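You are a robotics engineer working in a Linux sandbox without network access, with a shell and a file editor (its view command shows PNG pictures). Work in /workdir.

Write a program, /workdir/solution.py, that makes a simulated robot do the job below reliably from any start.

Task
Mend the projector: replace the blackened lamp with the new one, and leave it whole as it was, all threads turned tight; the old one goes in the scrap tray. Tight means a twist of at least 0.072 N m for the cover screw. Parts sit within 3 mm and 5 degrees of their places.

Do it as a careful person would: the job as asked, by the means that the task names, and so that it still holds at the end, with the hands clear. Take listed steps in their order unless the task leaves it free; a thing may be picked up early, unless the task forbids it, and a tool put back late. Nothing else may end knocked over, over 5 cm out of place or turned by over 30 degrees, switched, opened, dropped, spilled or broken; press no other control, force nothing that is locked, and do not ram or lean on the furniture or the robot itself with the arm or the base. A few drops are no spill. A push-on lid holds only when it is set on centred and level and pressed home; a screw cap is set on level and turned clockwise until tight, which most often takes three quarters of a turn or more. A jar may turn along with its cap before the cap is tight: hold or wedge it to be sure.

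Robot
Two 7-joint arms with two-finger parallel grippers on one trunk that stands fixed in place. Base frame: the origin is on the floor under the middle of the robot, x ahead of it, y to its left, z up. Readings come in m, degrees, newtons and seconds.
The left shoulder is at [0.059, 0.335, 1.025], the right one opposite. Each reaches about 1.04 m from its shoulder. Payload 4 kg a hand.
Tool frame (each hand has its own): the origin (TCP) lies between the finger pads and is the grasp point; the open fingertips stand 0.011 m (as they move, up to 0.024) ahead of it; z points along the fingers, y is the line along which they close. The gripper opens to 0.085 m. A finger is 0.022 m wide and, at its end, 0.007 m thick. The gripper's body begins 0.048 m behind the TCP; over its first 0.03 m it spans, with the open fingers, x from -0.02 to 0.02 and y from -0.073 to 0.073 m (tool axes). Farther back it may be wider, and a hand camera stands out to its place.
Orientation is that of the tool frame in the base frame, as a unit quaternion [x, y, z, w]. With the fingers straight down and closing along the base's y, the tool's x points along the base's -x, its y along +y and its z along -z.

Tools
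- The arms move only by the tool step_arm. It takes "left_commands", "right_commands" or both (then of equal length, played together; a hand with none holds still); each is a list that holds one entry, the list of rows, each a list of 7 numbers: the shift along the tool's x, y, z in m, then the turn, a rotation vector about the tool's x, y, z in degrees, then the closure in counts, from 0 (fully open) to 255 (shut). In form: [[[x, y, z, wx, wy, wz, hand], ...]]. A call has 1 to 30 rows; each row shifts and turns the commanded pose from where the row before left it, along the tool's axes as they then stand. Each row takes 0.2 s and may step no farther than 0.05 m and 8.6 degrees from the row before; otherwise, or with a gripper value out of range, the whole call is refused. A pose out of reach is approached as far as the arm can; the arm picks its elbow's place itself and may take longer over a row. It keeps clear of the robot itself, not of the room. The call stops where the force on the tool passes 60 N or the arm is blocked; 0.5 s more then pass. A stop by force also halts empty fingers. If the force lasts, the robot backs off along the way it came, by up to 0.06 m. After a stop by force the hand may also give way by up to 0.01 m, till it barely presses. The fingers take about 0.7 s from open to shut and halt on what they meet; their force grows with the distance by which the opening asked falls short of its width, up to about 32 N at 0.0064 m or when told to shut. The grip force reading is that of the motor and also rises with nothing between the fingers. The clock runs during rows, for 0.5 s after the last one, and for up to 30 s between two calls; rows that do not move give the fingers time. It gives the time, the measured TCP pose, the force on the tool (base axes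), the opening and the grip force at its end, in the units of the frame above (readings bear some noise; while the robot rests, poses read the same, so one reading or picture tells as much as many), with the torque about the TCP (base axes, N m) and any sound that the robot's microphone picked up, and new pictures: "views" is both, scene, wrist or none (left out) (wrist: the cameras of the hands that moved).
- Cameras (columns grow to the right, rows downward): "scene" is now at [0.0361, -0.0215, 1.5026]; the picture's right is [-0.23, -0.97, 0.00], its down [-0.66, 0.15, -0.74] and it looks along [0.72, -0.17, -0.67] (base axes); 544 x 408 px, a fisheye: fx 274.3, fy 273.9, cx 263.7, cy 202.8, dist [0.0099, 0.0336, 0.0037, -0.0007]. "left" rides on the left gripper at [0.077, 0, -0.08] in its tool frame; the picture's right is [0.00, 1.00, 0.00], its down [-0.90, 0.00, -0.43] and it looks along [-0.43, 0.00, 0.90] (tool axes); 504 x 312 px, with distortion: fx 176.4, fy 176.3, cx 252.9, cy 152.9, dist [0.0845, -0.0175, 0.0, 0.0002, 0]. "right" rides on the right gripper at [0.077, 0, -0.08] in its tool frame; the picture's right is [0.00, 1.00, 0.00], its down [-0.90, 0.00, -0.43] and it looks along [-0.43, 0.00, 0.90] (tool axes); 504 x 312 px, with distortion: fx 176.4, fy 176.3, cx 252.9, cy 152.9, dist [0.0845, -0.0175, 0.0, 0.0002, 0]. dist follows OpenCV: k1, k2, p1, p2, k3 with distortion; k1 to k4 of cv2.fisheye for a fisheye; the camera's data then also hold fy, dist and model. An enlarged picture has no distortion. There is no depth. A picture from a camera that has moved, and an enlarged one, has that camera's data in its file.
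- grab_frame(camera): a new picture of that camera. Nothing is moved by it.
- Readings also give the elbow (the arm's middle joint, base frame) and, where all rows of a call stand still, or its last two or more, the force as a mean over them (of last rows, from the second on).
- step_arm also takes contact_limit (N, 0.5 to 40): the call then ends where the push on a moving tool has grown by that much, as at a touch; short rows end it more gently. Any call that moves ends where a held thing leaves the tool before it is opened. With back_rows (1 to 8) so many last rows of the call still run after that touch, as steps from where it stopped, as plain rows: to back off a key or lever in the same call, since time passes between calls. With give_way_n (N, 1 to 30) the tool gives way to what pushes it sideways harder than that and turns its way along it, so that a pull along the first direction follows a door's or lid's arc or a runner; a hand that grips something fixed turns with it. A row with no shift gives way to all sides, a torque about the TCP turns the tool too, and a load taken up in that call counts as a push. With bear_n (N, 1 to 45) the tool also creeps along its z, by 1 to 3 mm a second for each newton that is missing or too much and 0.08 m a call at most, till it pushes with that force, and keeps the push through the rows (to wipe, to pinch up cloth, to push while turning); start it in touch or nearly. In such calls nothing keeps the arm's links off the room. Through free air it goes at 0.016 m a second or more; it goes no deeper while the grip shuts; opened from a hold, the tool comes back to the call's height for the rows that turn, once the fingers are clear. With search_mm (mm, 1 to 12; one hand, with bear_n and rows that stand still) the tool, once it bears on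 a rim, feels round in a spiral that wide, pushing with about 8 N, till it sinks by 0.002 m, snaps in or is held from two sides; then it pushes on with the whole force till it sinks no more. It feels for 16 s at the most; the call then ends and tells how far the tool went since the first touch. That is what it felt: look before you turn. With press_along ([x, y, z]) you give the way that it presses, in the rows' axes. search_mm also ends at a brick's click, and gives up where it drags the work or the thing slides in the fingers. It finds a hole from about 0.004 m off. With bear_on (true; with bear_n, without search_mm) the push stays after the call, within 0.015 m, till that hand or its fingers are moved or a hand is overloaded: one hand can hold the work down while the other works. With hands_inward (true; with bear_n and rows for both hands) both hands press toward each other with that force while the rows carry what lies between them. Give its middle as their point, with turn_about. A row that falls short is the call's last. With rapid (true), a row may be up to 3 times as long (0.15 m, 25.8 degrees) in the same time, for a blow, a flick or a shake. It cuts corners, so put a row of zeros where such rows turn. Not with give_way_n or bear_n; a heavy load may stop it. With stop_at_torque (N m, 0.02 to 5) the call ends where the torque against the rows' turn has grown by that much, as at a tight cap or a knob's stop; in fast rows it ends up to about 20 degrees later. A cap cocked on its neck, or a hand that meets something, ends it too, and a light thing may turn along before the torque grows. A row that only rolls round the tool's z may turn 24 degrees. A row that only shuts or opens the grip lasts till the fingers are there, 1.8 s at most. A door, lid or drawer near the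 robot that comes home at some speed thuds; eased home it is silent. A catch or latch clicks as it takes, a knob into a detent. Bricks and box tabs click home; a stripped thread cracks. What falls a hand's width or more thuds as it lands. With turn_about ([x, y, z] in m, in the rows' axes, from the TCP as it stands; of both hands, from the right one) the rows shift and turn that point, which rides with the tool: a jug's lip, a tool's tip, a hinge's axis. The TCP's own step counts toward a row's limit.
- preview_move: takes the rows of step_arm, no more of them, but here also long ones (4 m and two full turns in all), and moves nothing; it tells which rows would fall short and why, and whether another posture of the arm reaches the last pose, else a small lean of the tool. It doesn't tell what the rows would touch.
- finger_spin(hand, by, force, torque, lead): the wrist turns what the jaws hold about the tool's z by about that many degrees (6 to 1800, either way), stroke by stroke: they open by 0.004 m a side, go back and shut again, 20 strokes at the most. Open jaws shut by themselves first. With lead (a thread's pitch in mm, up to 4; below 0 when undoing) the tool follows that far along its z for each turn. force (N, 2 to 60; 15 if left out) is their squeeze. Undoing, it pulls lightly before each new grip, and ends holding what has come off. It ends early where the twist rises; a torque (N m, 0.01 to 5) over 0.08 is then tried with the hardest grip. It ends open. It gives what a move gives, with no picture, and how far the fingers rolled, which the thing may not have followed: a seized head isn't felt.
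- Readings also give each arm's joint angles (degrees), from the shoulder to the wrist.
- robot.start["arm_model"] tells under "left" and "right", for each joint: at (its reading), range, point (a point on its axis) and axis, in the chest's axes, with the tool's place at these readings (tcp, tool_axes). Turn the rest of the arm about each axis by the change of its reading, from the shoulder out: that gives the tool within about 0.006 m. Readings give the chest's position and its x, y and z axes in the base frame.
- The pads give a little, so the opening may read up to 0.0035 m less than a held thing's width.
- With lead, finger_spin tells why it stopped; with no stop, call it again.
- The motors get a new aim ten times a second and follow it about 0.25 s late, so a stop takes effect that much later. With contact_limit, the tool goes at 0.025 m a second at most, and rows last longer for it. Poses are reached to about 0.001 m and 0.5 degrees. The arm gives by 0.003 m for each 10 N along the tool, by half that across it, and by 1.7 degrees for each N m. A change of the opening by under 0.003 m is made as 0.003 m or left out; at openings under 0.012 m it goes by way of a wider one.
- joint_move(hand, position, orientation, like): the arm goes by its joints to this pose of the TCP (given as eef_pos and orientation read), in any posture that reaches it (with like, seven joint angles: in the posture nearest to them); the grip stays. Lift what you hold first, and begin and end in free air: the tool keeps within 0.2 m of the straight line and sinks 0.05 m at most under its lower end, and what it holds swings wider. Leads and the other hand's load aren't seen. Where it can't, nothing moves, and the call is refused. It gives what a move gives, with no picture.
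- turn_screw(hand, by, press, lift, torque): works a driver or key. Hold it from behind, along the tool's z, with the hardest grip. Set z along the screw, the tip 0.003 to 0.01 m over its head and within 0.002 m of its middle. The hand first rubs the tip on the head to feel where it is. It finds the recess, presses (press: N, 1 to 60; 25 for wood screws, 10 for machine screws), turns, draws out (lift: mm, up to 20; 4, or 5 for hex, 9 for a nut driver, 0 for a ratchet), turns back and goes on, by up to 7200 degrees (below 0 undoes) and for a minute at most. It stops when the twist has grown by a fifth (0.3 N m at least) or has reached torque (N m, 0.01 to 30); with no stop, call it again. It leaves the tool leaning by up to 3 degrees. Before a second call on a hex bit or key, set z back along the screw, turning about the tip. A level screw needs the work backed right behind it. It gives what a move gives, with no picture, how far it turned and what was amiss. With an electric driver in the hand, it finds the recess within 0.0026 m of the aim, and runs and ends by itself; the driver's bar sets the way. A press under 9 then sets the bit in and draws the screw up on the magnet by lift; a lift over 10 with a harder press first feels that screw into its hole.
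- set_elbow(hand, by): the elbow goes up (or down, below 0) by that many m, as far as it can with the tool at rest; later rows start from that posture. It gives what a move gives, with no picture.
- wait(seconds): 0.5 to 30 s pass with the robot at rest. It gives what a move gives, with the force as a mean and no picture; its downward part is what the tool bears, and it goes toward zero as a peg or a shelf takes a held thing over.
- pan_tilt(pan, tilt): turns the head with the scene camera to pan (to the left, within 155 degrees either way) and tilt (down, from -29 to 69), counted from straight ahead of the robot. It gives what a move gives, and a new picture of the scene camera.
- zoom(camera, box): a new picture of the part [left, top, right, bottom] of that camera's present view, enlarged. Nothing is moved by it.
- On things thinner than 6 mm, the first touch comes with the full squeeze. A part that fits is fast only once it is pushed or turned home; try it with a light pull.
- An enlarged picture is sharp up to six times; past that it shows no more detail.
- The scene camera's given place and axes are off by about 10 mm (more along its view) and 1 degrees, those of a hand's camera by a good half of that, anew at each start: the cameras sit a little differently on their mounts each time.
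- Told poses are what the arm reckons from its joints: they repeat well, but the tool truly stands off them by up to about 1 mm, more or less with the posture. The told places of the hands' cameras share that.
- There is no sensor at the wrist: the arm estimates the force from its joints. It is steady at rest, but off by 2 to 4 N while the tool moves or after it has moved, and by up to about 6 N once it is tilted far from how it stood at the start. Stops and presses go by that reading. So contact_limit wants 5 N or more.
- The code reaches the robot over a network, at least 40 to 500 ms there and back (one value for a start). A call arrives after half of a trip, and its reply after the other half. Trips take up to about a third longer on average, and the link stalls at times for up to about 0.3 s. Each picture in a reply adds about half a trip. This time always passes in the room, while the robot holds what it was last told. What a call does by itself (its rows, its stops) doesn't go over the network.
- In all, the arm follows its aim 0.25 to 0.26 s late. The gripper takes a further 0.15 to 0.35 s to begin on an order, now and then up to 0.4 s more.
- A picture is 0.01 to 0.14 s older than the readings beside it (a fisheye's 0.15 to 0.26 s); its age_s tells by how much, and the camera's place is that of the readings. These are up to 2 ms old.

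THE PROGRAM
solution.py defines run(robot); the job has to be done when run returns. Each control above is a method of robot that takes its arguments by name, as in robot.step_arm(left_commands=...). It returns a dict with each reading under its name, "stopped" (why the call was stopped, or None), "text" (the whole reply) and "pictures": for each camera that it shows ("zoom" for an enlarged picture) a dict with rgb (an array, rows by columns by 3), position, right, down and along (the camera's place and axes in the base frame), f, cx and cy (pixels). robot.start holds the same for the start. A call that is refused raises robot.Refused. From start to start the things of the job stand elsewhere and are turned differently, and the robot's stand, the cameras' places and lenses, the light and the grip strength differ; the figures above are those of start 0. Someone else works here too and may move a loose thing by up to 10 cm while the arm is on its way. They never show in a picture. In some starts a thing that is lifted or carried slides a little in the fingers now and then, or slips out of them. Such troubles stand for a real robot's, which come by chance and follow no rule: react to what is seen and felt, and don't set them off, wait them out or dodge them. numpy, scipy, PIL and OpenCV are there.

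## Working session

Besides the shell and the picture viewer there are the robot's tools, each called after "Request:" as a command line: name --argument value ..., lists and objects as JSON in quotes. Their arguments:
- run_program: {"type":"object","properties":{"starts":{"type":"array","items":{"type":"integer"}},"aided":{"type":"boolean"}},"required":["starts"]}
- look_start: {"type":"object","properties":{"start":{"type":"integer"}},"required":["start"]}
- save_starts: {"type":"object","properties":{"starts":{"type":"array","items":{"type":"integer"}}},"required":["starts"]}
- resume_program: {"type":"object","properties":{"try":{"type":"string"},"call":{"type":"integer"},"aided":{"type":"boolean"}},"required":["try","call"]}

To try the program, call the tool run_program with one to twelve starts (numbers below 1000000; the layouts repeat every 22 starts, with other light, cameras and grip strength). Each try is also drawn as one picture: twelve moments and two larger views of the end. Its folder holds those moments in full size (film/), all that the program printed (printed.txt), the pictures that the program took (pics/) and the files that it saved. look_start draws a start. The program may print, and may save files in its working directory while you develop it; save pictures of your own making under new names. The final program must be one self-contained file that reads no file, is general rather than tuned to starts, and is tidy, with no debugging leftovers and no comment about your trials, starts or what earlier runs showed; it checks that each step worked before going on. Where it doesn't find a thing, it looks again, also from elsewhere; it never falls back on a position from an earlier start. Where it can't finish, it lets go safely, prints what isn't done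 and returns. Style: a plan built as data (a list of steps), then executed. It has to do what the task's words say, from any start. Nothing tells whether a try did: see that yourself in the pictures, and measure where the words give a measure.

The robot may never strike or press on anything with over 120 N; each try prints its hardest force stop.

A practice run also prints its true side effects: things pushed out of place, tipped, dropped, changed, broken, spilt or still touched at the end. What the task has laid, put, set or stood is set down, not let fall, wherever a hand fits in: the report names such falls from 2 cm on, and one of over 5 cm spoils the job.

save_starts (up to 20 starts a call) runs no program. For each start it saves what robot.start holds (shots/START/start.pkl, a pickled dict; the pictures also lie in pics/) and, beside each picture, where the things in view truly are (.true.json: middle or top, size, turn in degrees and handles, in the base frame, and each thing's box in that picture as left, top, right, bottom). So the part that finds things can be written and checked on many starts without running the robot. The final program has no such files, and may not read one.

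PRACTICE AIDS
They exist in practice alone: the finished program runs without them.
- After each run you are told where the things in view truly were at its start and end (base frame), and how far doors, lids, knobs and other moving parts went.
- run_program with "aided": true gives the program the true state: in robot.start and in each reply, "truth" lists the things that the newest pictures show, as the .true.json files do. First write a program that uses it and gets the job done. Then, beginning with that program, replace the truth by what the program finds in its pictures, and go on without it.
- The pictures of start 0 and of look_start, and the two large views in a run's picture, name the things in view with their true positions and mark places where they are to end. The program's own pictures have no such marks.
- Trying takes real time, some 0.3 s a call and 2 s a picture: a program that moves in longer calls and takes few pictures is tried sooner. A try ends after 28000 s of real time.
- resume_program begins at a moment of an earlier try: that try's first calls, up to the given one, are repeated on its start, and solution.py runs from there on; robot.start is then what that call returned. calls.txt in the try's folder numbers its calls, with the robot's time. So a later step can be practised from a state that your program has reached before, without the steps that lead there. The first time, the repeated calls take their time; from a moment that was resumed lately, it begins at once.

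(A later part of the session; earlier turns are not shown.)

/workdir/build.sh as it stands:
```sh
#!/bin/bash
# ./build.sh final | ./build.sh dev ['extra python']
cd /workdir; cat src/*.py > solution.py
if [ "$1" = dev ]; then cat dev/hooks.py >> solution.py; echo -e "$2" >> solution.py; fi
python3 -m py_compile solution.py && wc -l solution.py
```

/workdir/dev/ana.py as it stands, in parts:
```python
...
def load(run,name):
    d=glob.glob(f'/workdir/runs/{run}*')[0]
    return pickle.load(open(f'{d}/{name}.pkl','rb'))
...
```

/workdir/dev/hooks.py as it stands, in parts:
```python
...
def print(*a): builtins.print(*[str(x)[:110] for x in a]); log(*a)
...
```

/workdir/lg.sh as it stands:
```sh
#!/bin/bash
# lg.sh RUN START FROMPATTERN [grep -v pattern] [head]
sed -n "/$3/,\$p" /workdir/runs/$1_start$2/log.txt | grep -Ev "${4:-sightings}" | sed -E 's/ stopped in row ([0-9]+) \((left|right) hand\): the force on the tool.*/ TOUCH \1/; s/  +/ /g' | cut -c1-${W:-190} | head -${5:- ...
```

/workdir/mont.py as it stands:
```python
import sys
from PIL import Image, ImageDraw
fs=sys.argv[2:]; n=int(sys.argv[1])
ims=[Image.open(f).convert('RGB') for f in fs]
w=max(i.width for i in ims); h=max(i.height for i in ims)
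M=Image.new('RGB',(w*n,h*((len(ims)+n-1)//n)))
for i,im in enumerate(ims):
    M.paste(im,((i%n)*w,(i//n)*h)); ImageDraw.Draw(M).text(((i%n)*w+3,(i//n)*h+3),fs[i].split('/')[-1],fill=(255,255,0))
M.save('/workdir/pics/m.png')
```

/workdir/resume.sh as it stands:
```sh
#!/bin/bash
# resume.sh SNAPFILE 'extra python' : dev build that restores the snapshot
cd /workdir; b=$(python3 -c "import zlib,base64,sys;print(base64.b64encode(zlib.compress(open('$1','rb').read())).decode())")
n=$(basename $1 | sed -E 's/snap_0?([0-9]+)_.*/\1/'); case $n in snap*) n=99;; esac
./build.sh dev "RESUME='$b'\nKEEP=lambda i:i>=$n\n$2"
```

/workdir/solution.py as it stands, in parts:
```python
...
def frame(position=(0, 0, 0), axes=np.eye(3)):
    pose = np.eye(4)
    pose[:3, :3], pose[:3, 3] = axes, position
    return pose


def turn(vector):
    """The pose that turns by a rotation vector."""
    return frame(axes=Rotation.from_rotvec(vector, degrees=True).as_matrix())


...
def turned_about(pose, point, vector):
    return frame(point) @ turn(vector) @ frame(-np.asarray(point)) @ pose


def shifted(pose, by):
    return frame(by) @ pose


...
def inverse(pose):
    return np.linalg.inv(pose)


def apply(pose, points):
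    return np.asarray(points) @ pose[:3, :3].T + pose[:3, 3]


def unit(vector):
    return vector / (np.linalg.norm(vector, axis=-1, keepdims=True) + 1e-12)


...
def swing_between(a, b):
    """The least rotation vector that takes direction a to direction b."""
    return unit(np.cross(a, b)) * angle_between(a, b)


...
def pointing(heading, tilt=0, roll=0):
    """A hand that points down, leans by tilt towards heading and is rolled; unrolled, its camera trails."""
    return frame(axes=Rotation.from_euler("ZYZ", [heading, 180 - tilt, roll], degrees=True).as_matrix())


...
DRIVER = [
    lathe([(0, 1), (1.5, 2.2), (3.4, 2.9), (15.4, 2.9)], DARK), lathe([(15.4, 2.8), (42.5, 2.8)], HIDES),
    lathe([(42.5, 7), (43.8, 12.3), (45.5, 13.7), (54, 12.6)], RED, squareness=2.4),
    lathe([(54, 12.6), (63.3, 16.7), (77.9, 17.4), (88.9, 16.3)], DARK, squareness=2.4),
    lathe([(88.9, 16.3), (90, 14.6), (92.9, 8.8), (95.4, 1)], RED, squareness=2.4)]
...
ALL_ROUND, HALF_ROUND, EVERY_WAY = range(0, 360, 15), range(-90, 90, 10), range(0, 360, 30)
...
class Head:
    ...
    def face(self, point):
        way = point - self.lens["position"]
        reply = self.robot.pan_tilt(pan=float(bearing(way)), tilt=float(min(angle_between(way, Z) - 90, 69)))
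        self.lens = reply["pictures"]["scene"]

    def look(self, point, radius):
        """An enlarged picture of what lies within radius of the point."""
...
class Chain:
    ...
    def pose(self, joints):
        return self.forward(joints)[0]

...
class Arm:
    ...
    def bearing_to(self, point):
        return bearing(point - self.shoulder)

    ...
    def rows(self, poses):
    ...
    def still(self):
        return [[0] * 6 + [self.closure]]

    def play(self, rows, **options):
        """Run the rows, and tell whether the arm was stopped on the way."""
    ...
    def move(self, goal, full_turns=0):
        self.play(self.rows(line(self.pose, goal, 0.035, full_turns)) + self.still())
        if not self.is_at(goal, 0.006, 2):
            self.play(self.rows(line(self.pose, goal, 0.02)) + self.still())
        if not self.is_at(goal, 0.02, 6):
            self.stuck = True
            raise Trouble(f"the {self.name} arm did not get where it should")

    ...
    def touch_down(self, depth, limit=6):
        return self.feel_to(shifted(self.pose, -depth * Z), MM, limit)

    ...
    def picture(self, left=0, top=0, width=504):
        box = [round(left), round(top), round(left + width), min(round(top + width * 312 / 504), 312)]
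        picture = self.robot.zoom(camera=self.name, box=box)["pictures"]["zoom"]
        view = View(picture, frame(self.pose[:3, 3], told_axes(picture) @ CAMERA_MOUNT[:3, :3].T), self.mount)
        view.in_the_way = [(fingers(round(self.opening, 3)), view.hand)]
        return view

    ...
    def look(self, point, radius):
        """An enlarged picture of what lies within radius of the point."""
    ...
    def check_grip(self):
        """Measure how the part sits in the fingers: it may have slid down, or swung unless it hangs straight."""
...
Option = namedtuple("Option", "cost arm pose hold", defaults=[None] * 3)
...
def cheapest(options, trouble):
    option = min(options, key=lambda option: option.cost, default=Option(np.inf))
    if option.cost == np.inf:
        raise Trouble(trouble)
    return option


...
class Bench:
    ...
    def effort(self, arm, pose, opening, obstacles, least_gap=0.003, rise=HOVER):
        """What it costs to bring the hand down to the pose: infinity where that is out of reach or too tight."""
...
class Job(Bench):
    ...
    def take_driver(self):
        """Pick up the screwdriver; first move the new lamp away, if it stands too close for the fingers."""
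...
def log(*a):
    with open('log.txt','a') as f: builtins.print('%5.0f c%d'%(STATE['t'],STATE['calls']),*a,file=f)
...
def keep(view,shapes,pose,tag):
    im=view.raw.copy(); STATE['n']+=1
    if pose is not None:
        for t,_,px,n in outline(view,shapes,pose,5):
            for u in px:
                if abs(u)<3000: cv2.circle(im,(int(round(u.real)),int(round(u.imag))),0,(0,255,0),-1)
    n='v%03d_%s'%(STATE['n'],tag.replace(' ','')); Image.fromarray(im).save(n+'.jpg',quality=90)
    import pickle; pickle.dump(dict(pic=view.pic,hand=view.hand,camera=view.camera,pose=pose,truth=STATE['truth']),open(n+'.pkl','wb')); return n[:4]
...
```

```bash
cd /workdir; grep -h "screw at" runs/063_start*/log.txt runs/05[4-9]_start*/log.txt runs/06[0-2]_start*/log.txt | awk '{$1="";$2="";print}' | tr '\n' ';' | cut -c1-4500; echo; W=200 ./lg.sh 063 6 'STEP 16' 'sightings|specks|plan|examine' 24
```

```text
  screw at [[0.8, 0.1, 2.6]] tilt 0.3;  screw at [[1.0, 0.4, 2.3]] tilt 0.2;  screw at [[-0.3, 1.5, 2.6]] tilt 0.4;  screw at [[0.7, -0.5, 3.1]] tilt 0.3;  screw at [[1.4, -0.5, 2.4]] tilt 0.3;  screw at [[1.0, -0.2, 2.6]] tilt 0.2;  screw at [[-0.3, 0.8, 2.1]] tilt 0.2;  screw at [[-0.4, -0.6, 4.4]] tilt 0.4;  screw at [[1.3, -0.6, 2.3]] tilt 0.1;  screw at [[1.2, -0.3, 2.8]] tilt 0.3;  screw at [[0.1, 0.7, 1.8]] tilt 0.1;  screw at [[0.1, -0.9, 1.0]] tilt 0.2;  screw at [[1.1, -0.8, 2.6]] tilt 0.3;  screw at [[0.2, -0.2, 2.9]] tilt 0.2;  screw at [[0.2, 0.6, 2.6]] tilt 0.1;  screw at [[0.1, -0.9, 2.1]] tilt 0.3;  screw at [[0.7, -0.1, 2.8]] tilt 0.2;  screw at [[1.2, -0.5, 3.1]] tilt 0.1;  screw at [[0.2, 0.0, 1.6]] tilt 0.4;  screw at [[0.7, -0.8, 2.5]] tilt 1.1;  screw at [[0.6, -0.1, 3.1]] tilt 0.2;  screw at [[1.0, -0.3, 2.7]] tilt 0.3;  screw at [[0.4, 0.6, 2.4]] tilt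 0.2;  screw at [[-0.2, -0.1, 2.1]] tilt 0.2;  screw at [[0.4, 0.9, 2.8]] tilt 0.3;  screw at [[0.8, 0.8, 2.5]] tilt 0.2;  screw at [[-0.6, 0.9, 1.1]] tilt 0.2;  screw at [[0.0, 0.2, 3.9]] tilt 0.2;  screw at [] tilt 68.3;  screw at [[0.3, -0.1, 6.1]] tilt 0.1;  screw at [[1.2, -1.8, 5.5]] tilt 0.2;  screw at [[-0.7, 1.4, 6.7]] tilt 0.0;  screw at [[2.1, 0.4, 6.5]] tilt 0.1;  screw at [[-1.5, -0.6, 2.5]] tilt 0.1;  screw at [[0.9, 0.3, 2.9]] tilt 0.0;  screw at [[0.2, 0.4, 2.5]] tilt 0.2;  screw at [[1.5, 0.2, 3.0]] tilt 0.3;  screw at [[0.6, 0.7, 3.3]] tilt 0.1;  screw at [[-0.0, 0.7, 0.6]] tilt 0.1;  screw at [[1.0, -0.6, 1.8]] tilt 0.2;  screw at [[1.1, 0.1, 2.6]] tilt 0.5;  screw at [[1.2, -0.4, 2.5]] tilt 0.2;  screw at [[-0.9, -0.8, 1.4]] tilt 0.8;  screw at [[0.5, -1.0, 1.9]] tilt 0.2;  screw at [[0.5, -0.2, 2.5]] tilt 0.3;  screw at [[1.0, -0.1, 2.8]] tilt 0.2;  screw at [] tilt 68.2;  screw at [[0.7, -0.1, 2.7]] tilt 0.1;

 1380 c798 STEP 16 put the second screw back and run it in real 1716
 1391 c804 head v118 score 0.95 off [ 0.4 -0.6 0. ] true [([-0.6, 2.1, 0.4], 8.0, 0)]
 1402 c811 right 26 {'contact_limit': 6} [0.7688, -0.2598, 0.7849] F [-2.6, 0.4, 2.0] T -0.26 w 0.0136 g 1.0 j [-11, 64, -18, 57, -8, 50, 69] TOUCH 14
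 1405 c813 pinched w 0.0088 g 45.0 right [ 0.7694 -0.2591 0.7973] tilt 25 posture [ 0.649 61.469 53.721 78.103]
 1410 c817 mouth v120 score 0.75 off [-0. -0.1 0. ] true []
 1416 c821 right 19 {'contact_limit': 6} [0.6729, 0.1213, 0.9157] F [-0.7, 2.2, 0.6] T -0.4 w 0.0088 g 44.7 j [26, 56, -14, 48, -3, 56, 34] TOUCH 10
 1416 c821 screw at [[0.0, 0.2, 3.9]] tilt 0.2
 1423 c827 head v122 score 0.30 off [0.1 0.8 0. ] true [([7.7, -0.7, 2.1], 177.0, 67)]
 1423 c827 TROUBLE the screw is not in its hole ['run_screw_in', 'move_screw', 'check_socket']
 1427 c829 STEP 16 put the second screw back and run it in real 1757
 1430 c833 head v124 score 0.28 off [-0.6 -2.3 0. ] true [([8.6, 2.3, 2.1], 177.0, 67)]
 1476 c870 spots v139 180 [(0.57, 0.53), (0.61, 0.56), (0.64, 0.58), (0.68, 0.59), (0.57, 0.58), (0.61, 0.6), (0.57, 0.49), (0.72, 0.57), (0.64, -0.22), (0.61, -0.25), (0.68, -0.23), (0.62, -0.19), (0
 1518 c877 right 26 {'contact_limit': 6} [0.6814, 0.1215, 0.9101] F [0.7, 1.9, 3.8] T -0.32 w 0.014 g 0.0 j [38, 50, 1, 62, 4, 38, -8] TOUCH 13
 1522 c879 pinched w 0.0088 g 44.5 right [0.6912 0.1282 0.9217] tilt 30 posture [ 0.65 51.635 42.145 -9.194]
 1533 c883 right 30 {'contact_limit': 6} [0.6419, -0.2217, 0.774] F [0.5, 1.6, 2.1] T -0.15 w 0.0088 g 44.7 j [-22, 63, -36, 74, 3, 50, 92] TOUCH 22
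 1533 c883 screw at [] tilt 68.3
 1572 c911 right 26 {'contact_limit': 6} [0.6409, -0.2121, 0.772] F [0.8, 0.9, 2.2] T -0.14 w 0.0136 g 0.1 j [-1, 57, -25, 72, 25, 56, 73] TOUCH 13
 1575 c913 pinched w 0.0092 g 45.1 right [ 0.6387 -0.2007 0.7842] tilt 0 posture [ 0.599 53.534 54.797 88.205]
 1584 c918 mouth v149 score 0.92 off [ 0.2 -0.1 0. ] true []
 1590 c922 right 19 {'contact_limit': 6} [0.7615, -0.2428, 0.7827] F [-1.0, 1.2, 2.3] T -0.12 w 0.0092 g 44.8 j [47, 81, 39, 59, 38, 54, -119] TOUCH 8
 1590 c922 screw at [[0.3, -0.1, 6.1]] tilt 0.1
 1597 c928 right 19 {'contact_limit': 6} [0.7624, -0.2445, 0.7821] F [-0.2, 1.7, 2.1] T -0.3 w 0.0092 g 44.1 j [47, 81, 39, 59, 37, 54, -119] TOUCH 8
 1597 c928 screw at [[1.2, -1.8, 5.5]] tilt 0.2
 1602 c932 right 19 {'contact_limit': 6} [0.7605, -0.2413, 0.7833] F [-2.0, 1.9, 1.3] T -0.01 w 0.0092 g 44.7 j [47, 81, 39, 59, 37, 54, -119] TOUCH 7
```

```bash
cd /workdir; W=200 ./lg.sh 063 11 'c732 head' 'sightings|specks' 200 | cut -c1-200 | awk 'NR<=12 || NR>=45' | head -64
```

```text
(no output)
```

```bash
cd /workdir; for s in 1 3 10; do echo "== $s"; grep -E -A8 "TROUBLE the screwdriver slipped" runs/063_start$s/log.txt | grep -Ev "sightings|STEP" | sed -E 's/  +/ /g' | cut -c1-190 | head -22; done; ls runs/063_start1 | head -30 | tr '\n' ' '
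```

```text
== 1
 168 c105 TROUBLE the screwdriver slipped out of the fingers ['drive_screws', 'take_driver', 'take', 'feel_to', 'play', 'read']
 175 c109 plan projector cost 1.1 left [0.5455 0.4098 0.9554] tilt 10 posture [ 0.519 25.758 58.039 -64.129]
 178 c112 examine left projector v028 score 0.98 [0.5624 0.3892 0.808 ] d 0.23 err [-0.1 -0. 0.8] yaw -62.5/-62.0 tilt 0.0/0
 178 c113 slots 0 v029 score 0.85 bearing 27.5 off [-0.3 0.5] true [28.0] [(-62.0, 0, 0.887, [-0.6, 0.2])]
 178 c113 plan projector cost 1.0 left [0.4852 0.4605 0.9555] tilt 10 posture [ 0.483 20.8 56.539 -73.707]
 183 c117 examine left projector v030 score 0.99 [0.5624 0.3888 0.8078] d 0.23 err [-0.2 -0.4 0.6] yaw -62.4/-62.0 tilt 0.0/0
 183 c118 slots 1 v031 score 0.87 bearing 27.4 off [ 0.2 -0.5] true [28.0] [(-62.0, 0, 0.887, [-0.2, -0.2])]
 189 c122 examine left screwdriver v032 score 0.73 [0.7813 0.2893 0.7563] d 0.30 err [0.8 1. 0.5] yaw 128.8/-53.0 tilt 83.5/22
--
 220 c143 TROUBLE the screwdriver slipped out of the fingers ['drive_screws', 'drive', 'turn_joints', 'joint_move', 'read']
 226 c148 examine left screwdriver v038 score 0.32 [0.8308 0.2398 0.7561] d 0.25 err [ 17.4 -12.3 3.2] yaw -133.5/87.0 tilt 83.5/114
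 226 c149 examine left screwdriver v039 score 0.92 [0.7923 0.2635 0.7576] d 0.24 err [ 3.6 -1. 4.8] yaw -99.4/87.0 tilt 83.5/114
 234 c153 spots v040 96 [(0.65, 0.69), (0.63, 0.73), (0.5, 0.88), (0.61, 0.77), (0.53, 0.85), (0.58, 0.8), (0.67, 0.66), (0.59, 0.73)]
 234 c153 TROUBLE no hand can take the screwdriver to its place ['drive_screws', 'put_driver_back', 'carry', 'take', 'seize', 'ap', 'approach', 'p', 'plan', 'cheapest']
 236 c155 spots v041 96 [(0.65, 0.69), (0.63, 0.73), (0.5, 0.88), (0.61, 0.77), (0.53, 0.85), (0.58, 0.8), (0.67, 0.66), (0.59, 0.73)]
 236 c155 TROUBLE no hand can take the screwdriver to its place ['drive_screws', 'put_driver_back', 'carry', 'take', 'seize', 'ap', 'approach', 'p', 'plan', 'cheapest']
== 3
 151 c103 TROUBLE the screwdriver slipped out of the fingers ['drive_screws', 'drive', 'turn_joints', 'joint_move', 'read']
 166 c106 JOINT_MOVE [-23.4, 19.3, -19.3, 83.8, 6.9, 78.2, 148.1]
 171 c109 examine right screwdriver v025 score 0.18 [ 0.9118 -0.094 0.7553] d 0.29 err [284.4 139. -0.5] yaw 92.9/130.0 tilt 83.5/0
 171 c110 examine right screwdriver v026 score 0.20 [ 0.9108 -0.0967 0.7548] d 0.29 err [289.6 136.2 -1.1] yaw 85.3/130.0 tilt 83.5/0
 187 c120 examine right screwdriver v028 score 0.76 [ 0.5965 -0.149 0.755 ] d 0.29 err [ 0.7 0.1 -0.8] yaw -51.7/130.0 tilt 83.5/0
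 187 c121 examine right screwdriver v029 score 0.75 [ 0.5959 -0.1494 0.7551] d 0.29 err [ 0.7 0.2 -0.7] yaw -50.8/130.0 tilt 83.5/0
 187 c121 plan screwdriver cost 2.2 right [ 0.6455 -0.21 0.778 ] tilt 20 posture [ 0.656 63.322 75.079 131.615]
--
 2029 c1169 TROUBLE the screwdriver slipped out of the fingers ['drive_screws', 'drive', 'turn_joints', 'joint_move', 'read']
 2038 c1174 examine right screwdriver v168 score 0.21 [0.9289 0.0108 0.7555] d 0.30 no truth
 2038 c1175 examine right screwdriver v169 score 0.16 [0.9286 0.0109 0.7556] d 0.30 no truth
 2059 c1185 examine right screwdriver v171 score 0.88 [ 0.9354 -0.3231 0.7506] d 0.28 err [-1. 1.5 8.8] yaw -118.3/63.0 tilt 83.5/154
 2059 c1186 examine right screwdriver v172 score 0.86 [ 0.9356 -0.3233 0.7499] d 0.28 err [-0.8 1.2 8.1] yaw -118.4/63.0 tilt 83.5/154
 2069 c1190 spots v173 96 [(0.62, 0.49), (0.66, 0.51), (0.7, 0.51), (0.74, 0.5), (0.62, 0.45), (0.66, 0.47), (0.7, 0.47), (0.74, 0.46)]
 2069 c1190 TROUBLE no hand can take the screwdriver to its place ['drive_screws', 'put_driver_back', 'carry', 'take', 'seize', 'ap', 'approach', 'p', 'plan', 'cheapest']
== 10
 337 c194 TROUBLE the screwdriver slipped out of the fingers ['drive_screws', 'drive', 'turn_joints', 'joint_move', 'read']
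 338 c195 left 1 {} [0.8092, 0.1447, 1.1565] F [-0.7, -1.2, -3.5] T 0.14 w 0.012 g 0.1 j [-18, 43, -37, 59, -27, 42, 16] heard: thud, thud
 344 c199 examine left screwdriver v044 score 0.22 [0.798 0.2158 0.7547] d 0.24 no truth
 344 c200 examine left screwdriver v045 score 0.19 [0.8055 0.225 0.7546] d 0.24 no truth
 363 c210 examine left screwdriver v047 score 0.32 [0.8194 0.8242 0.7549] d 0.25 no truth
 363 c211 examine left screwdriver v048 score 0.34 [0.8579 0.8973 0.7525] d 0.28 no truth
 370 c215 examine left screwdriver v049 score 0.22 [0.9554 0.6594 0.7548] d 0.25 no truth
calls.txt film film.png log.txt pics printed.txt snap_00_c0.pkl snap_01_c9.pkl snap_02_c82.pkl snap_03_c82.pkl snap_04_c109.pkl snap_04_c145.pkl snap_04_c153.pkl snap_04_c82.pkl snap_trouble_c105.pkl snap_trouble_c143.pkl snap_trouble_c153.pkl snap_trouble_c155.pkl solution.py v001_wide.jpg v001_wide.pkl v002_wide.jpg v002_wide.pkl v003_projector.jpg v003_projector.pkl v004_projector.jpg v004_projector.pkl v005_head.jpg v005_head.pkl v006_wide.jpg 
```

```bash
cd /workdir; python3 - <<'E'
import pickle,numpy as np
L=pickle.load(open('dev/lay.pkl','rb'))
print(list(L[0].keys()))
for k in sorted(L):
    d=L[k]
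    def g(n):
        t=d.get(n)
        if not t: return None
        t=t[0] if isinstance(t,list) else t
        return (round(t['centre'][0],2),round(t['centre'][1],2),t['yaw'])
    print(k,'cover',g('lamp cover'),'proj',g('projector'),'drv',g('stubby screwdriver'),'board',g('projector board'),'tray',g('scrap tray'))
E
```

```text
['projector', 'lamp', 'lamp cover', 'cover screw', 'scrap tray', 'stubby screwdriver', 'projector board', 'projector leaflet', 'heat shield', 'blackened lamp']
0 cover (0.65, -0.0, -82.0) proj (0.64, 0.06, -82.0) drv (0.67, -0.19, -84.0) board (0.68, -0.25, -84.0) tray (0.71, 0.28, -72.0)
1 cover (0.56, 0.39, -62.0) proj (0.54, 0.44, -62.0) drv (0.76, 0.33, -50.0) board (0.79, 0.28, -50.0) tray (0.44, 0.66, -56.0)
2 cover (0.61, 0.09, -76.0) proj (0.6, 0.15, -76.0) drv (0.66, -0.11, -89.0) board (0.65, -0.17, -89.0) tray (0.67, 0.38, -122.0)
3 cover (0.63, -0.01, -117.0) proj (0.66, 0.04, -117.0) drv (0.73, -0.2, -92.0) board (0.72, -0.26, -92.0) tray (0.71, 0.29, -92.0)
4 cover (0.65, -0.01, -86.0) proj (0.64, 0.05, -86.0) drv (0.72, -0.2, -84.0) board (0.72, -0.26, -84.0) tray (0.77, 0.28, -98.0)
5 cover (0.64, -0.03, -100.0) proj (0.65, 0.03, -100.0) drv (0.7, -0.19, -91.0) board (0.7, -0.25, -91.0) tray (0.76, 0.27, -86.0)
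6 cover (0.67, 0.08, -116.0) proj (0.7, 0.14, -116.0) drv (0.68, -0.1, -87.0) board (0.68, -0.17, -87.0) tray (0.72, 0.37, -107.0)
7 cover (0.64, -0.01, -69.0) proj (0.62, 0.04, -69.0) drv (0.68, -0.19, -86.0) board (0.68, -0.25, -86.0) tray (0.68, 0.3, -85.0)
8 cover (0.59, 0.0, -78.0) proj (0.57, 0.06, -78.0) drv (0.65, -0.18, -84.0) board (0.65, -0.24, -84.0) tray (0.67, 0.29, -106.0)
9 cover (0.58, 0.08, -107.0) proj (0.6, 0.13, -107.0) drv (0.67, -0.1, -90.0) board (0.67, -0.15, -90.0) tray (0.69, 0.41, -80.0)
10 cover (0.56, 0.39, -45.0) proj (0.52, 0.43, -45.0) drv (0.76, 0.32, -36.0) board (0.81, 0.28, -36.0) tray (0.48, 0.66, -41.0)
11 cover (0.67, 0.03, -100.0) proj (0.68, 0.09, -100.0) drv (0.68, -0.14, -92.0) board (0.67, -0.2, -92.0) tray (0.69, 0.32, -112.0)
12 cover (0.59, -0.02, -105.0) proj (0.61, 0.04, -105.0) drv (0.68, -0.21, -84.0) board (0.68, -0.27, -84.0) tray (0.68, 0.27, -80.0)
13 cover (0.71, 0.08, -77.0) proj (0.7, 0.14, -77.0) drv (0.66, -0.09, -89.0) board (0.65, -0.15, -89.0) tray (0.72, 0.38, -110.0)
14 cover (0.64, -0.03, -89.0) proj (0.64, 0.03, -89.0) drv (0.73, -0.21, -91.0) board (0.72, -0.27, -91.0) tray (0.75, 0.27, -94.0)
15 cover (0.56, 0.01, -92.0) proj (0.57, 0.07, -92.0) drv (0.67, -0.16, -87.0) board (0.67, -0.22, -87.0) tray (0.72, 0.26, -107.0)
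16 cover (0.6, 0.41, -31.0) proj (0.55, 0.44, -31.0) drv (0.77, 0.33, -47.0) board (0.81, 0.28, -47.0) tray (0.43, 0.69, -32.0)
17 cover (0.65, -0.02, -113.0) proj (0.67, 0.03, -113.0) drv (0.68, -0.2, -87.0) board (0.68, -0.27, -87.0) tray (0.68, 0.27, -102.0)
18 cover (0.6, 0.09, -79.0) proj (0.59, 0.14, -79.0) drv (0.67, -0.11, -86.0) board (0.67, -0.17, -86.0) tray (0.68, 0.39, -110.0)
19 cover (0.58, -0.03, -111.0) proj (0.6, 0.03, -111.0) drv (0.67, -0.2, -90.0) board (0.67, -0.26, -90.0) tray (0.71, 0.27, -92.0)
20 cover (0.7, -0.12, -78.0) proj (0.69, -0.06, -78.0) drv (0.67, -0.32, -95.0) board (0.66, -0.37, -95.0) tray (0.68, 0.17, -100.0)
21 cover (0.7, 0.08, -99.0) proj (0.71, 0.14, -99.0) drv (0.66, -0.09, -86.0) board (0.66, -0.15, -86.0) tray (0.68, 0.4, -121.0)
```

```bash
cd /workdir; python3 mont.py 3 runs/063_start1/v039*.jpg runs/063_start3/v171*.jpg runs/063_start1/v032*.jpg runs/063_start3/v028*.jpg runs/063_start1/v040*.jpg runs/063_start3/v173*.jpg
```

```text
(no output)
```

View /workdir/pics/m.png

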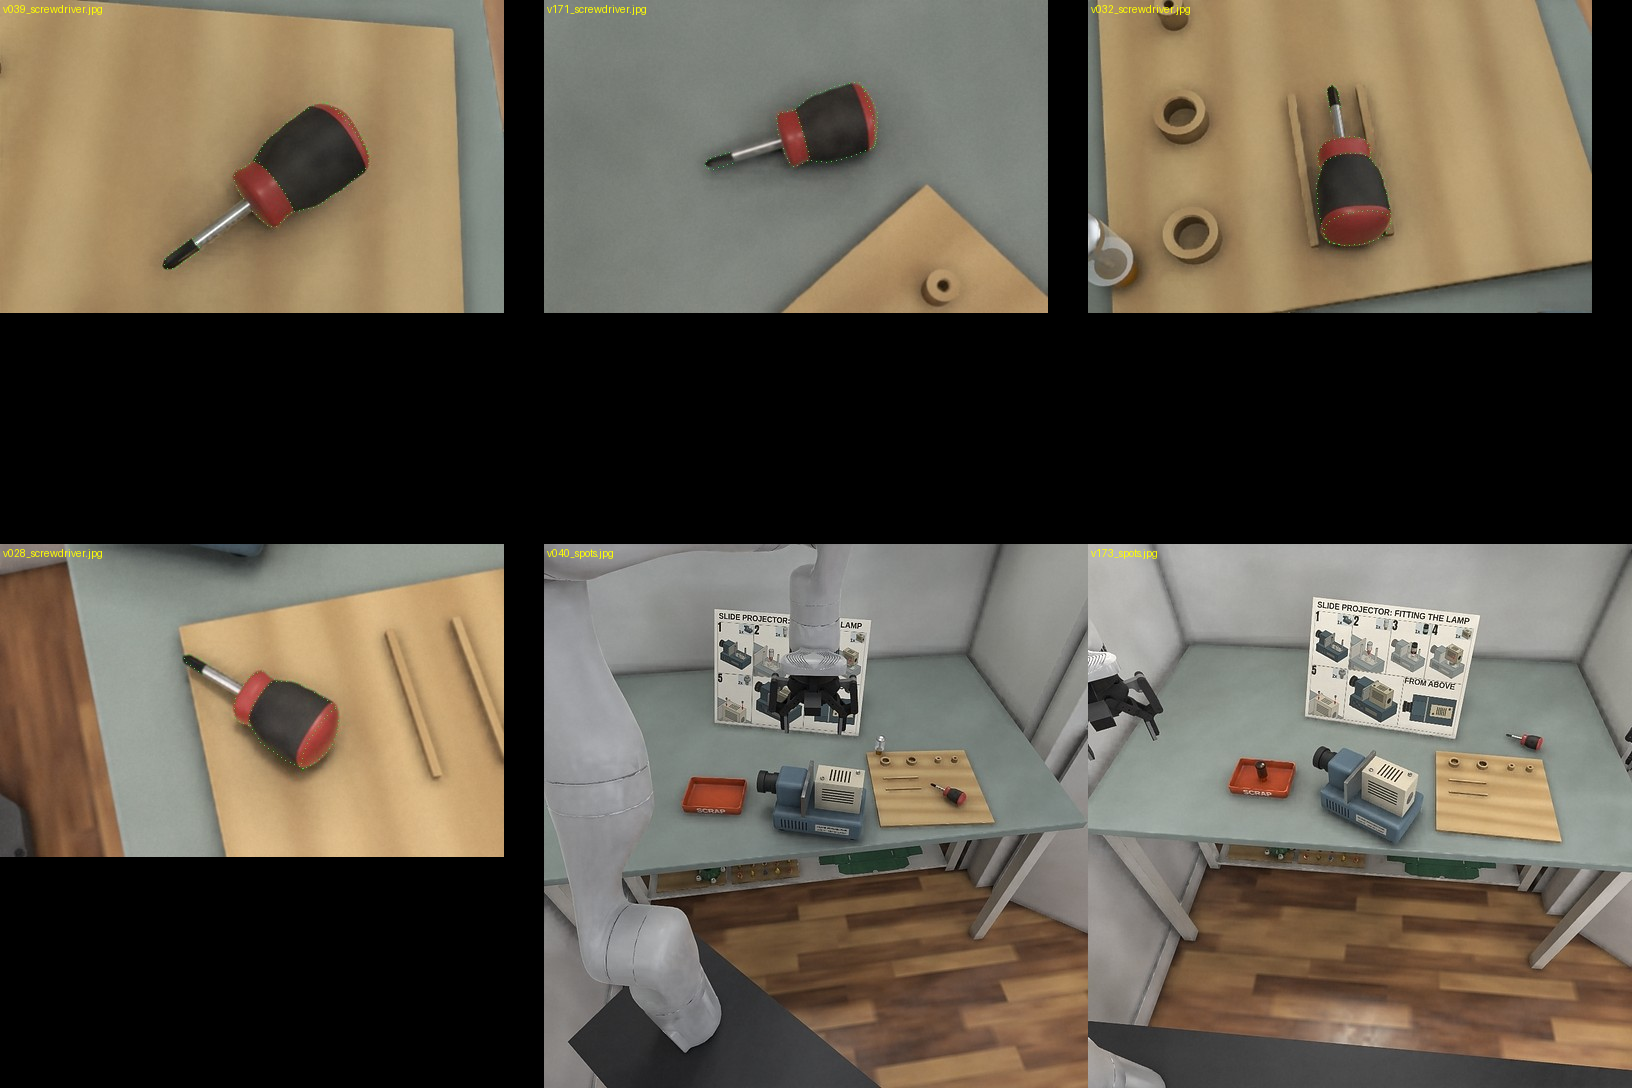

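```bash
cd /workdir; cp -r src src_old_063; ls runs/063_start0/snap_0[45]* runs/063_start8/snap_04*; cat > dev/p1.py <<'E'

def EXPERIMENT(job):
    global VERBOSE
    arm=job.take_driver(); arm.check_grip()
    VERBOSE=True
    home=job.driver_home
    spot=np.array([*apply(home,0.03*Z)[:2],job.table+0.008])
    def shot(tag):
        v=arm.picture(); keep(v,DRIVER,v.hand@arm.grip,tag)
        r=arm.robot.grab_frame(camera='scene'); job.head.lens=r['pictures']['scene']; v=job.head.look(spot+.06*Z,.15); log(tag,keep(v,[],None,tag+'head'),STATE['truth'].get('stubby screwdriver'))
    job.head.face(spot)
    obstacles=job.obstacles(job.driver)
    for rep in range(1):
        opts=[]
        for yaw in ALL_ROUND:
            hand=frame(spot)@turn(yaw*Z)@inverse(arm.grip)
            opts.append(Option(job.effort(arm,hand,.035,obstacles,0.003,.02),arm,hand))
        log('costs',[round(o.cost,1) for o in opts])
        hand=cheapest(opts,'none').pose; log(globals()['hand'](arm,hand))
        arm.move(shifted(hand,.03*Z)); shot('up')
        arm.touch_down(.05)
        tip=apply(arm.pose@arm.grip,0*Z); log('tip',tip)
        pads=apply(arm.pose@arm.grip,.077*Z); start=arm.pose; drv=arm.pose@arm.grip
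        sw=swing_between(start[:3,2],-Z); total=np.linalg.norm(sw)+OVER; sw=unit(sw)
        n=int(total/3)
        poses=[shifted(turned_about(start,pads,sw*total*k/n),-(0.002+SINK*k/n)*Z) for k in range(n+1)]
        for k in range(0,n+1,7):
            arm.play(arm.rows(poses[k:k+7])); shot('piv')
        arm.grip=inverse(arm.pose)@drv
        arm.move(shifted(arm.pose,.03*Z)); arm.check_grip(); arm.check_grip(); shot('end')
        log('grip',arm.grip[:3,3],arm.grip[:3,2])
E
./resume.sh runs/063_start0/snap_04_c*.pkl 'KEEP=lambda i:False;OVER=12;SINK=.012' && cat dev/p1.py >> solution.py; tail -3 solution.py | cut -c1-100
```

```text
runs/063_start0/snap_04_c71.pkl
runs/063_start0/snap_05_c180.pkl
runs/063_start8/snap_04_c71.pkl
2237 solution.py
        arm.grip=inverse(arm.pose)@drv
        arm.move(shifted(arm.pose,.03*Z)); arm.check_grip(); arm.check_grip(); shot('end')
        log('grip',arm.grip[:3,3],arm.grip[:3,2])
```

Request:
resume_program --try "063_start0" --call 71 --aided true

```text
start 0: the program ran to its end; ended at 174 s after 46 calls; force stops 0; side effects: pj driver is still touched; picture: runs/064_start0/film.png
truly, at the start (base frame, m): projector middle [0.638, 0.055, 0.81], turned -82.0 degrees; lamp middle [0.787, -0.163, 0.776], turned 168.0 degrees; lamp cover middle [0.646, -0.004, 0.843], turned -82.0 degrees; cover screw middle [0.666, -0.038, 0.882], turned -82.0 degrees; cover screw middle [0.626, 0.03, 0.882], turned -82.0 degrees; scrap tray top [0.707, 0.282, 0.744], turned -72.0 degrees; scrap tray middle [0.707, 0.282, 0.752], turned -72.0 degrees; stubby screwdriver middle [0.673, -0.19, 0.764], turned -84.0 degrees; projector board middle [0.675, -0.25, 0.75], turned -84.0 degrees
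truly, at the end (base frame, m): projector middle [0.638, 0.055, 0.81], turned -82.0 degrees; lamp middle [0.762, -0.169, 0.776], turned 173.0 degrees; lamp cover middle [0.646, -0.004, 0.843], turned -82.0 degrees; cover screw middle [0.666, -0.038, 0.882], turned -82.0 degrees; cover screw middle [0.626, 0.03, 0.882], turned -82.0 degrees; scrap tray top [0.707, 0.282, 0.744], turned -72.0 degrees; stubby screwdriver middle [0.654, -0.227, 0.839], turned -134.0 degrees; projector board middle [0.657, -0.265, 0.75], turned -79.0 degrees; projector leaflet middle [0.964, -0.013, 0.873], turned -83.0 degrees; scrap tray middle [0.707, 0.282, 0.752], turned -72.0 degrees
The projector is mended.
```

```bash
cd /workdir; sed -E 's/  +/ /g' runs/064_start0/log.txt | cut -c1-250 | sed -E "s/\[\{'name.*'centre'/ /"; python3 mont.py 4 runs/064_start0/v*up*.jpg runs/064_start0/v*pivhead.jpg runs/064_start0/v*end*.jpg runs/064_start0/v*piv.jpg
```

```text
 114 c72 The projector is mended.
 114 c72 plan screwdriver cost 1.2 right [ 0.668 -0.1612 0.7788] tilt 15 posture [ 0.654 62.24 68.156 -113.539]
 124 c76 ELBOW [41.0, 62.9, 54.0, 52.6, -31.4, 81.2, -87.1] [27.2, 56.5, 12.8, 51.3, 4.0, 76.7, -105.1] None
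 124 c77 examine right screwdriver v001 score 0.76 [ 0.6771 -0.2358 0.7554] d 0.21 err [-0.5 1.1 -0.4] yaw 95.6/-84.0 tilt 83.5/0
 140 c87 taken screwdriver w 0.0356 g 31.8 j [27.4, 57.1, 13.6, 50.5, 3.3, 77.1, -104.8]
 140 c88 grip screwdriver v002 sc 0.84 moved [ 0.6 1. -0.9] turn [-0.1 0.6 1.2] w 0.0356 new err [-0.5 1.2 -0.9] yaw 94.4/-85.0 tilt 84.1/0
 143 c89 costs [np.float64(1.3), np.float64(1.6), np.float64(1.0), np.float64(0.8), np.float64(0.8), np.float64(0.8), np.float64(0.8), np.float64(2.8), inf, inf, inf, inf, inf, inf, inf, inf, inf, inf, inf, inf, inf, np.float64(1.3), np.float64(0.8),
 143 c89 right [ 0.6643 -0.2156 0.8278] tilt 69 posture [ 0.42 57.914 63.86 -8.17 ]
 146 c90 right 14 {} [0.6646, -0.2153, 0.8587] F [-1.7, -0.7, -1.9] T 0.19 w 0.0356 g 31.7 j [-54, 85, -71, 112, -8, -12, -82] 
 146 c93 up v004  : [0.673, -0.209, 0.827], 'size': [0.095, 0.036, 0.033], 'yaw': -126.0, 'tilt': 84, 'foot_top_z': [0.778, 0.876], 'handles': [[0.675, -0.206, 0.853]]}]
 154 c94 right 30 {'contact_limit': 6} [0.6646, -0.2151, 0.8286] F [-0.3, 0.3, -2.2] T 0.32 w 0.0356 g 32.0 j [-54, 90, -70, 111, -6, -13, -80] 
 156 c95 right 21 {'contact_limit': 6} [0.6642, -0.215, 0.8274] F [-1.4, 0.4, -0.9] T 0.16 w 0.0356 g 31.8 j [-54, 90, -70, 111, -6, -13, -80] stopped in row 6 (right hand): the force on the tool changed by as muc 
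 156 c95 tip [ 0.6741 -0.2055 0.7484]
 158 c96 right 7 {} [0.666, -0.2135, 0.8287] F [0.6, 0.5, 3.7] T 0.15 w 0.0356 g 32.3 j [-40, 63, -54, 107, -24, -4, -89] 
 158 c99 piv v006  : [0.667, -0.215, 0.795], 'size': [0.095, 0.036, 0.033], 'yaw': -132.0, 'tilt': 66, 'foot_top_z': [0.745, 0.846], 'handles': [[0.674, -0.207, 0.819]]}]
 162 c100 right 7 {} [0.6669, -0.2129, 0.8254] F [0.1, 0.1, -3.2] T 0.08 w 0.0356 g 31.4 j [-6, 45, -12, 93, -28, 24, -111] 
 162 c103 piv v008  : [0.659, -0.222, 0.795], 'size': [0.095, 0.036, 0.033], 'yaw': -133.0, 'tilt': 44, 'foot_top_z': [0.749, 0.84], 'handles': [[0.672, -0.209, 0.812]]}]
 165 c104 right 7 {} [0.6703, -0.209, 0.828] F [1.2, 1.1, 0.2] T 0.02 w 0.0356 g 32.2 j [14, 50, 10, 71, -14, 55, -134] 
 165 c107 piv v010  : [0.655, -0.226, 0.803], 'size': [0.095, 0.036, 0.033], 'yaw': -134.0, 'tilt': 23, 'foot_top_z': [0.77, 0.837], 'handles': [[0.671, -0.209, 0.813]]}]
 168 c108 right 6 {} [0.6735, -0.2048, 0.8254] F [-1.0, 3.0, 0.6] T 0.03 w 0.0356 g 31.8 j [19, 64, 16, 42, -8, 85, -143] 
 168 c111 piv v012  : [0.653, -0.227, 0.809], 'size': [0.095, 0.036, 0.033], 'yaw': -134.0, 'tilt': 4, 'foot_top_z': [0.789, 0.829], 'handles': [[0.671, -0.208, 0.811]]}]
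 170 c112 right 2 {} [0.6738, -0.2054, 0.8547] F [1.0, 4.5, 0.7] T -0.11 w 0.0356 g 32.2 j [19, 62, 16, 40, -7, 89, -143] 
 170 c113 grip screwdriver v013 sc 0.53 moved [-24.2 -0.4 -15.4] turn [ 0.2 -28.1 0.8] w 0.0356 new err [ 21.6 22.3 -10.5] yaw 44.0/-134.0 tilt 28.2/4
 170 c114 grip screwdriver v014 sc 0.54 moved [ 0.4 -0.5 0.2] turn [0. 0.3 0.5] w 0.0356 new err [ 21.6 22. -10.5] yaw 43.5/-134.0 tilt 28.0/4
 170 c117 end v016  : [0.654, -0.227, 0.839], 'size': [0.095, 0.036, 0.033], 'yaw': -134.0, 'tilt': 4, 'foot_top_z': [0.819, 0.859], 'handles': [[0.671, -0.208, 0.84]]}]
 170 c117 grip [-0.0396 -0.0023 0.0602] [ 0.6404 0.0208 -0.7678]
 170 c117 END real 146
```

View /workdir/pics/m.png

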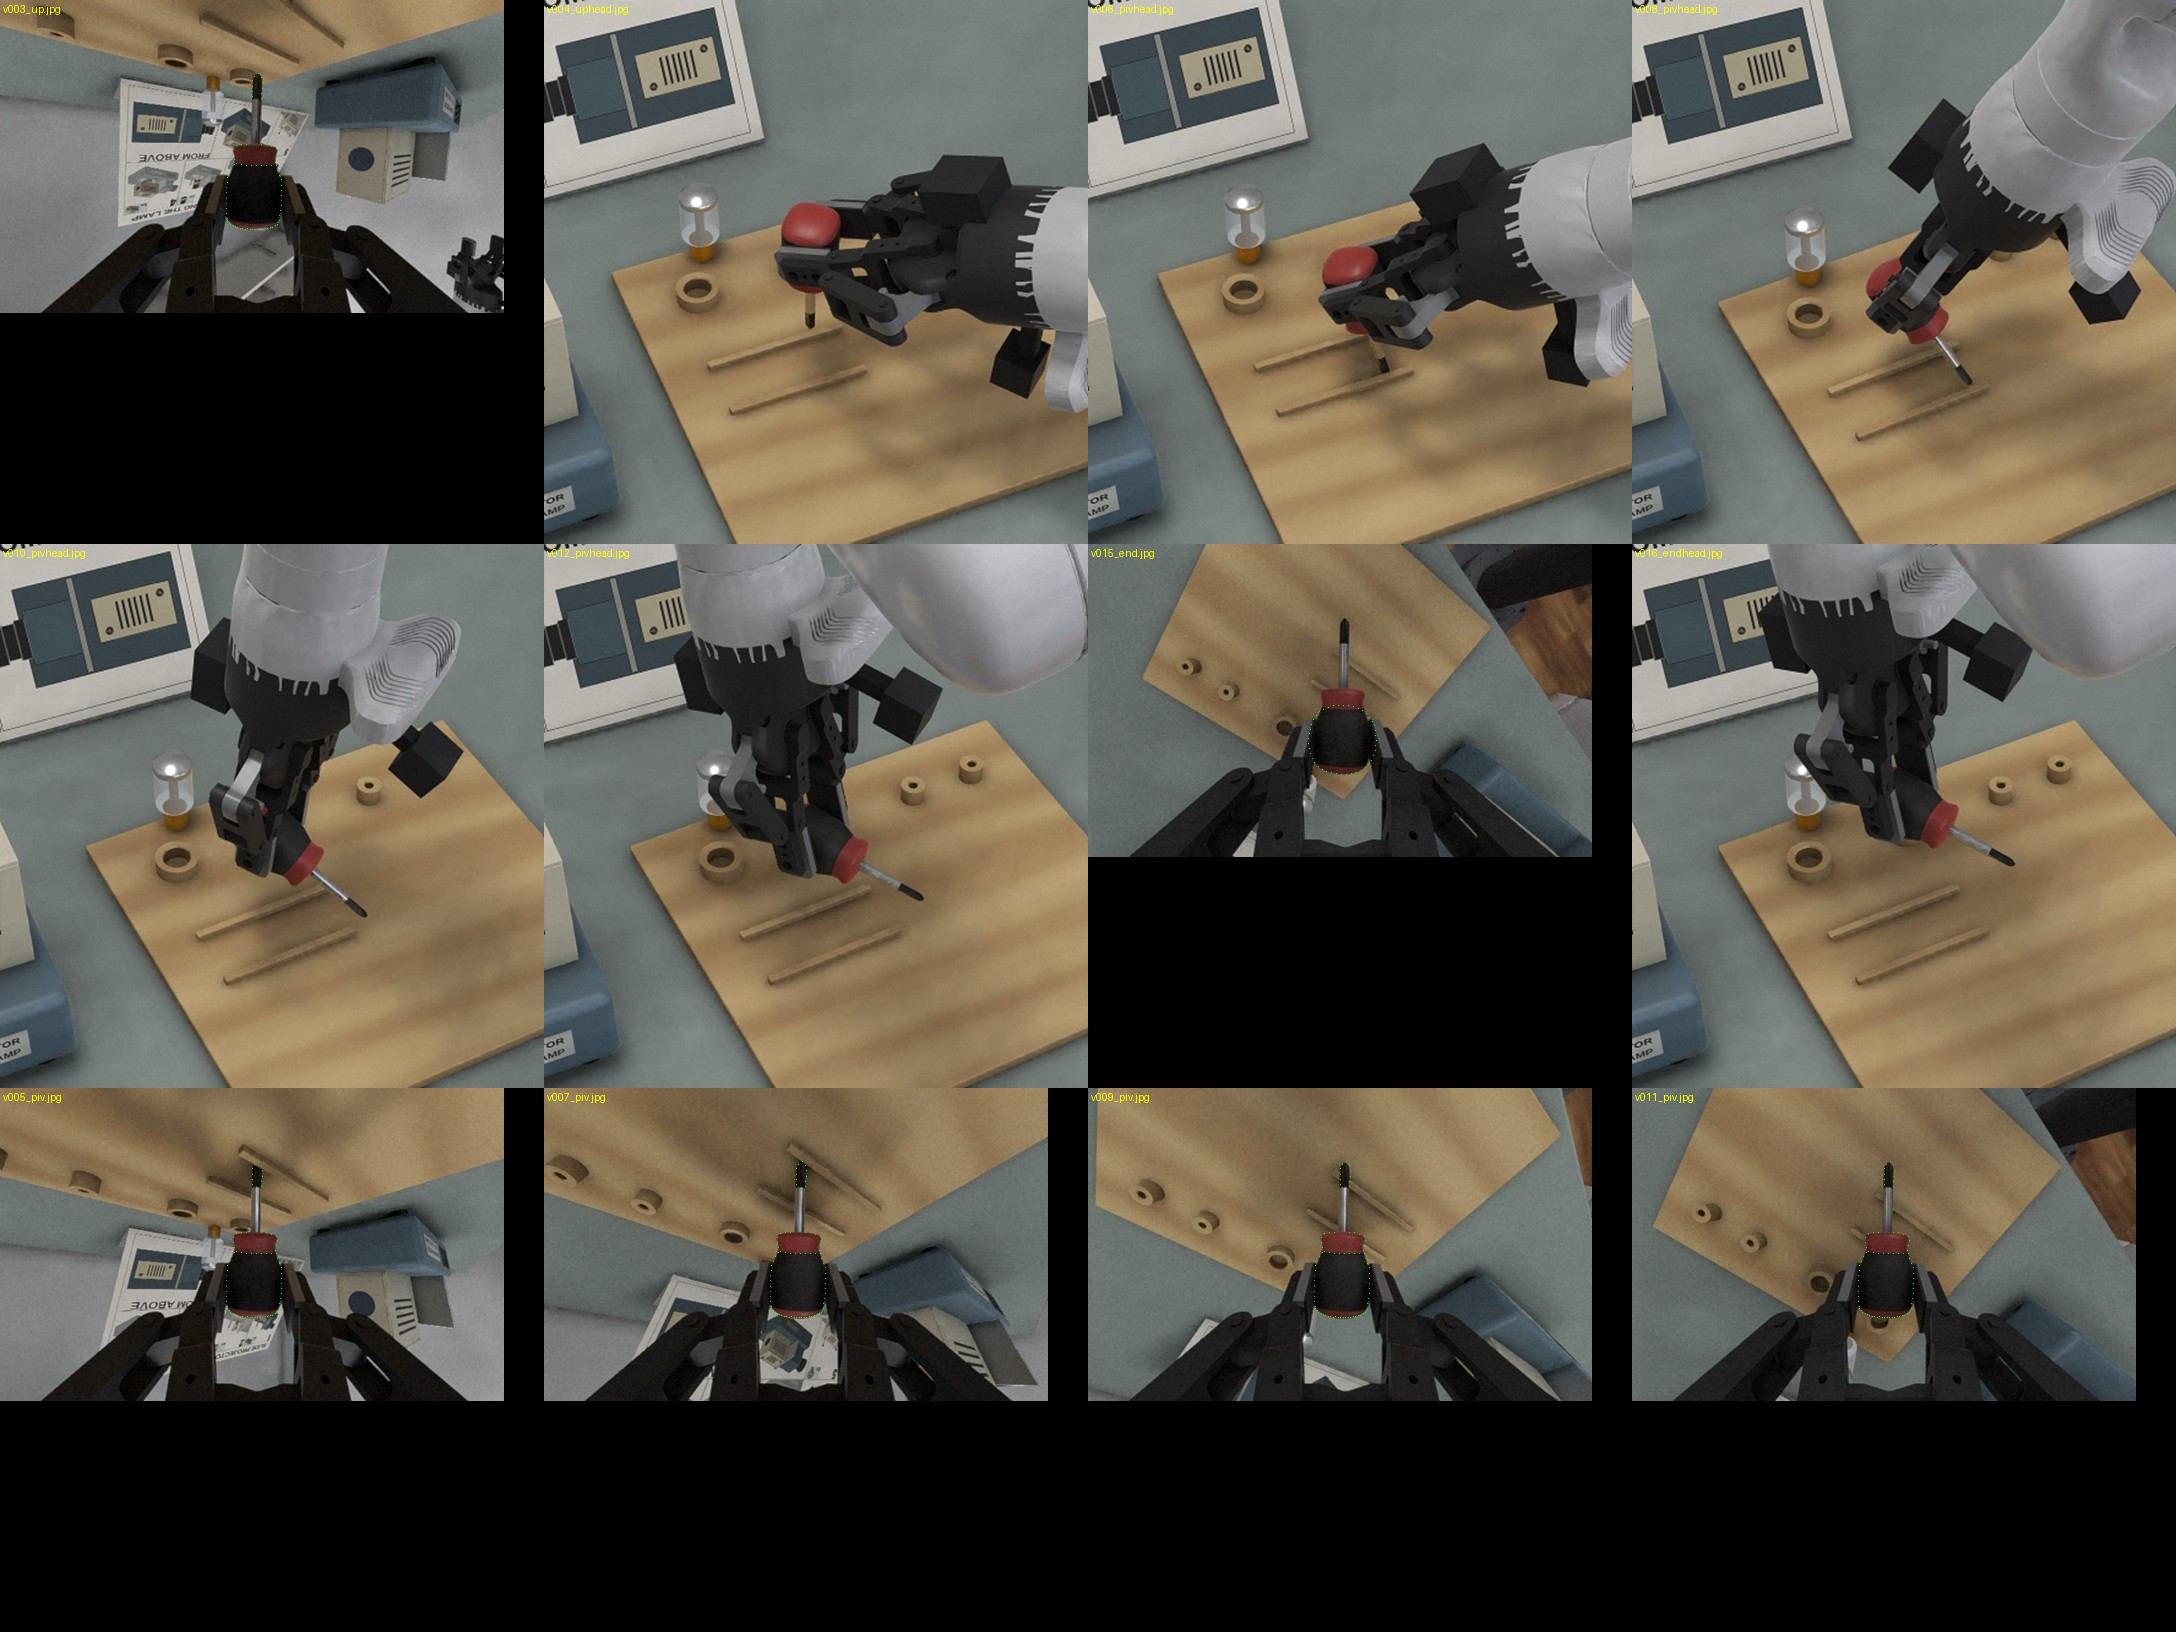

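```bash
cd /workdir; cat > dev/p1.py <<'E'

def EXPERIMENT(job):
    global VERBOSE
    arm=job.take_driver(); arm.check_grip()
    VERBOSE=True
    home=job.driver_home
    spot=apply(job.pegs.pose,[-.10,-.15,-.012])
    def shot(tag):
        r=arm.robot.grab_frame(camera='scene'); job.head.lens=r['pictures']['scene']; v=job.head.look(spot+.06*Z,.12); t=STATE['truth']['stubby screwdriver'][0]; log(tag,keep(v,[],None,tag+'head'),t['centre'],t['tilt'],t['foot_top_z'],STATE['truth']['projector board'][0]['centre'])
    job.head.face(spot)
    hand=pointing(arm.bearing_to(spot)+80,68)
    hand=turn(swing_between(hand[:3,:3]@arm.grip[:3,2],Z))@hand
    hand=shifted(hand,spot-apply(hand,arm.grip[:3,3]))
    sw=swing_between(hand[:3,2],-Z); total=np.linalg.norm(sw)+OC; sw=unit(sw)
    hand=turned_about(hand,spot,-OC*sw)
    log(globals()['hand'](arm,hand))
    arm.move(shifted(hand,.02*Z)); shot('up')
    lift=arm.lift
    arm.touch_down(.03)
    def pr(): return {"bear_n": float(lift+FORCE), "press_along": (-Z @ arm.pose[:3, :3]).tolist()}
    arm.play(arm.still()*4,**pr()); shot('pressed')
    tip=apply(arm.pose@arm.grip,0*Z); log('tip',tip)
    drv=arm.pose@arm.grip
    n=5
    for k in range(n):
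        pads=apply(drv,.077*Z); start=arm.pose
        arm.play(arm.rows([turned_about(start,pads,sw*total/n*q/5) for q in range(1,6)]),**pr()); shot('piv')
    arm.grip=inverse(arm.pose)@drv
    arm.move(shifted(arm.pose,.03*Z)); arm.check_grip(); arm.check_grip(); shot('end')
    log('grip',arm.grip[:3,3],arm.grip[:3,2])
E
./resume.sh runs/063_start0/snap_04_c*.pkl 'KEEP=lambda i:False;OC=4;FORCE=20' && cat dev/p1.py >> solution.py
```

```text
2237 solution.py
```

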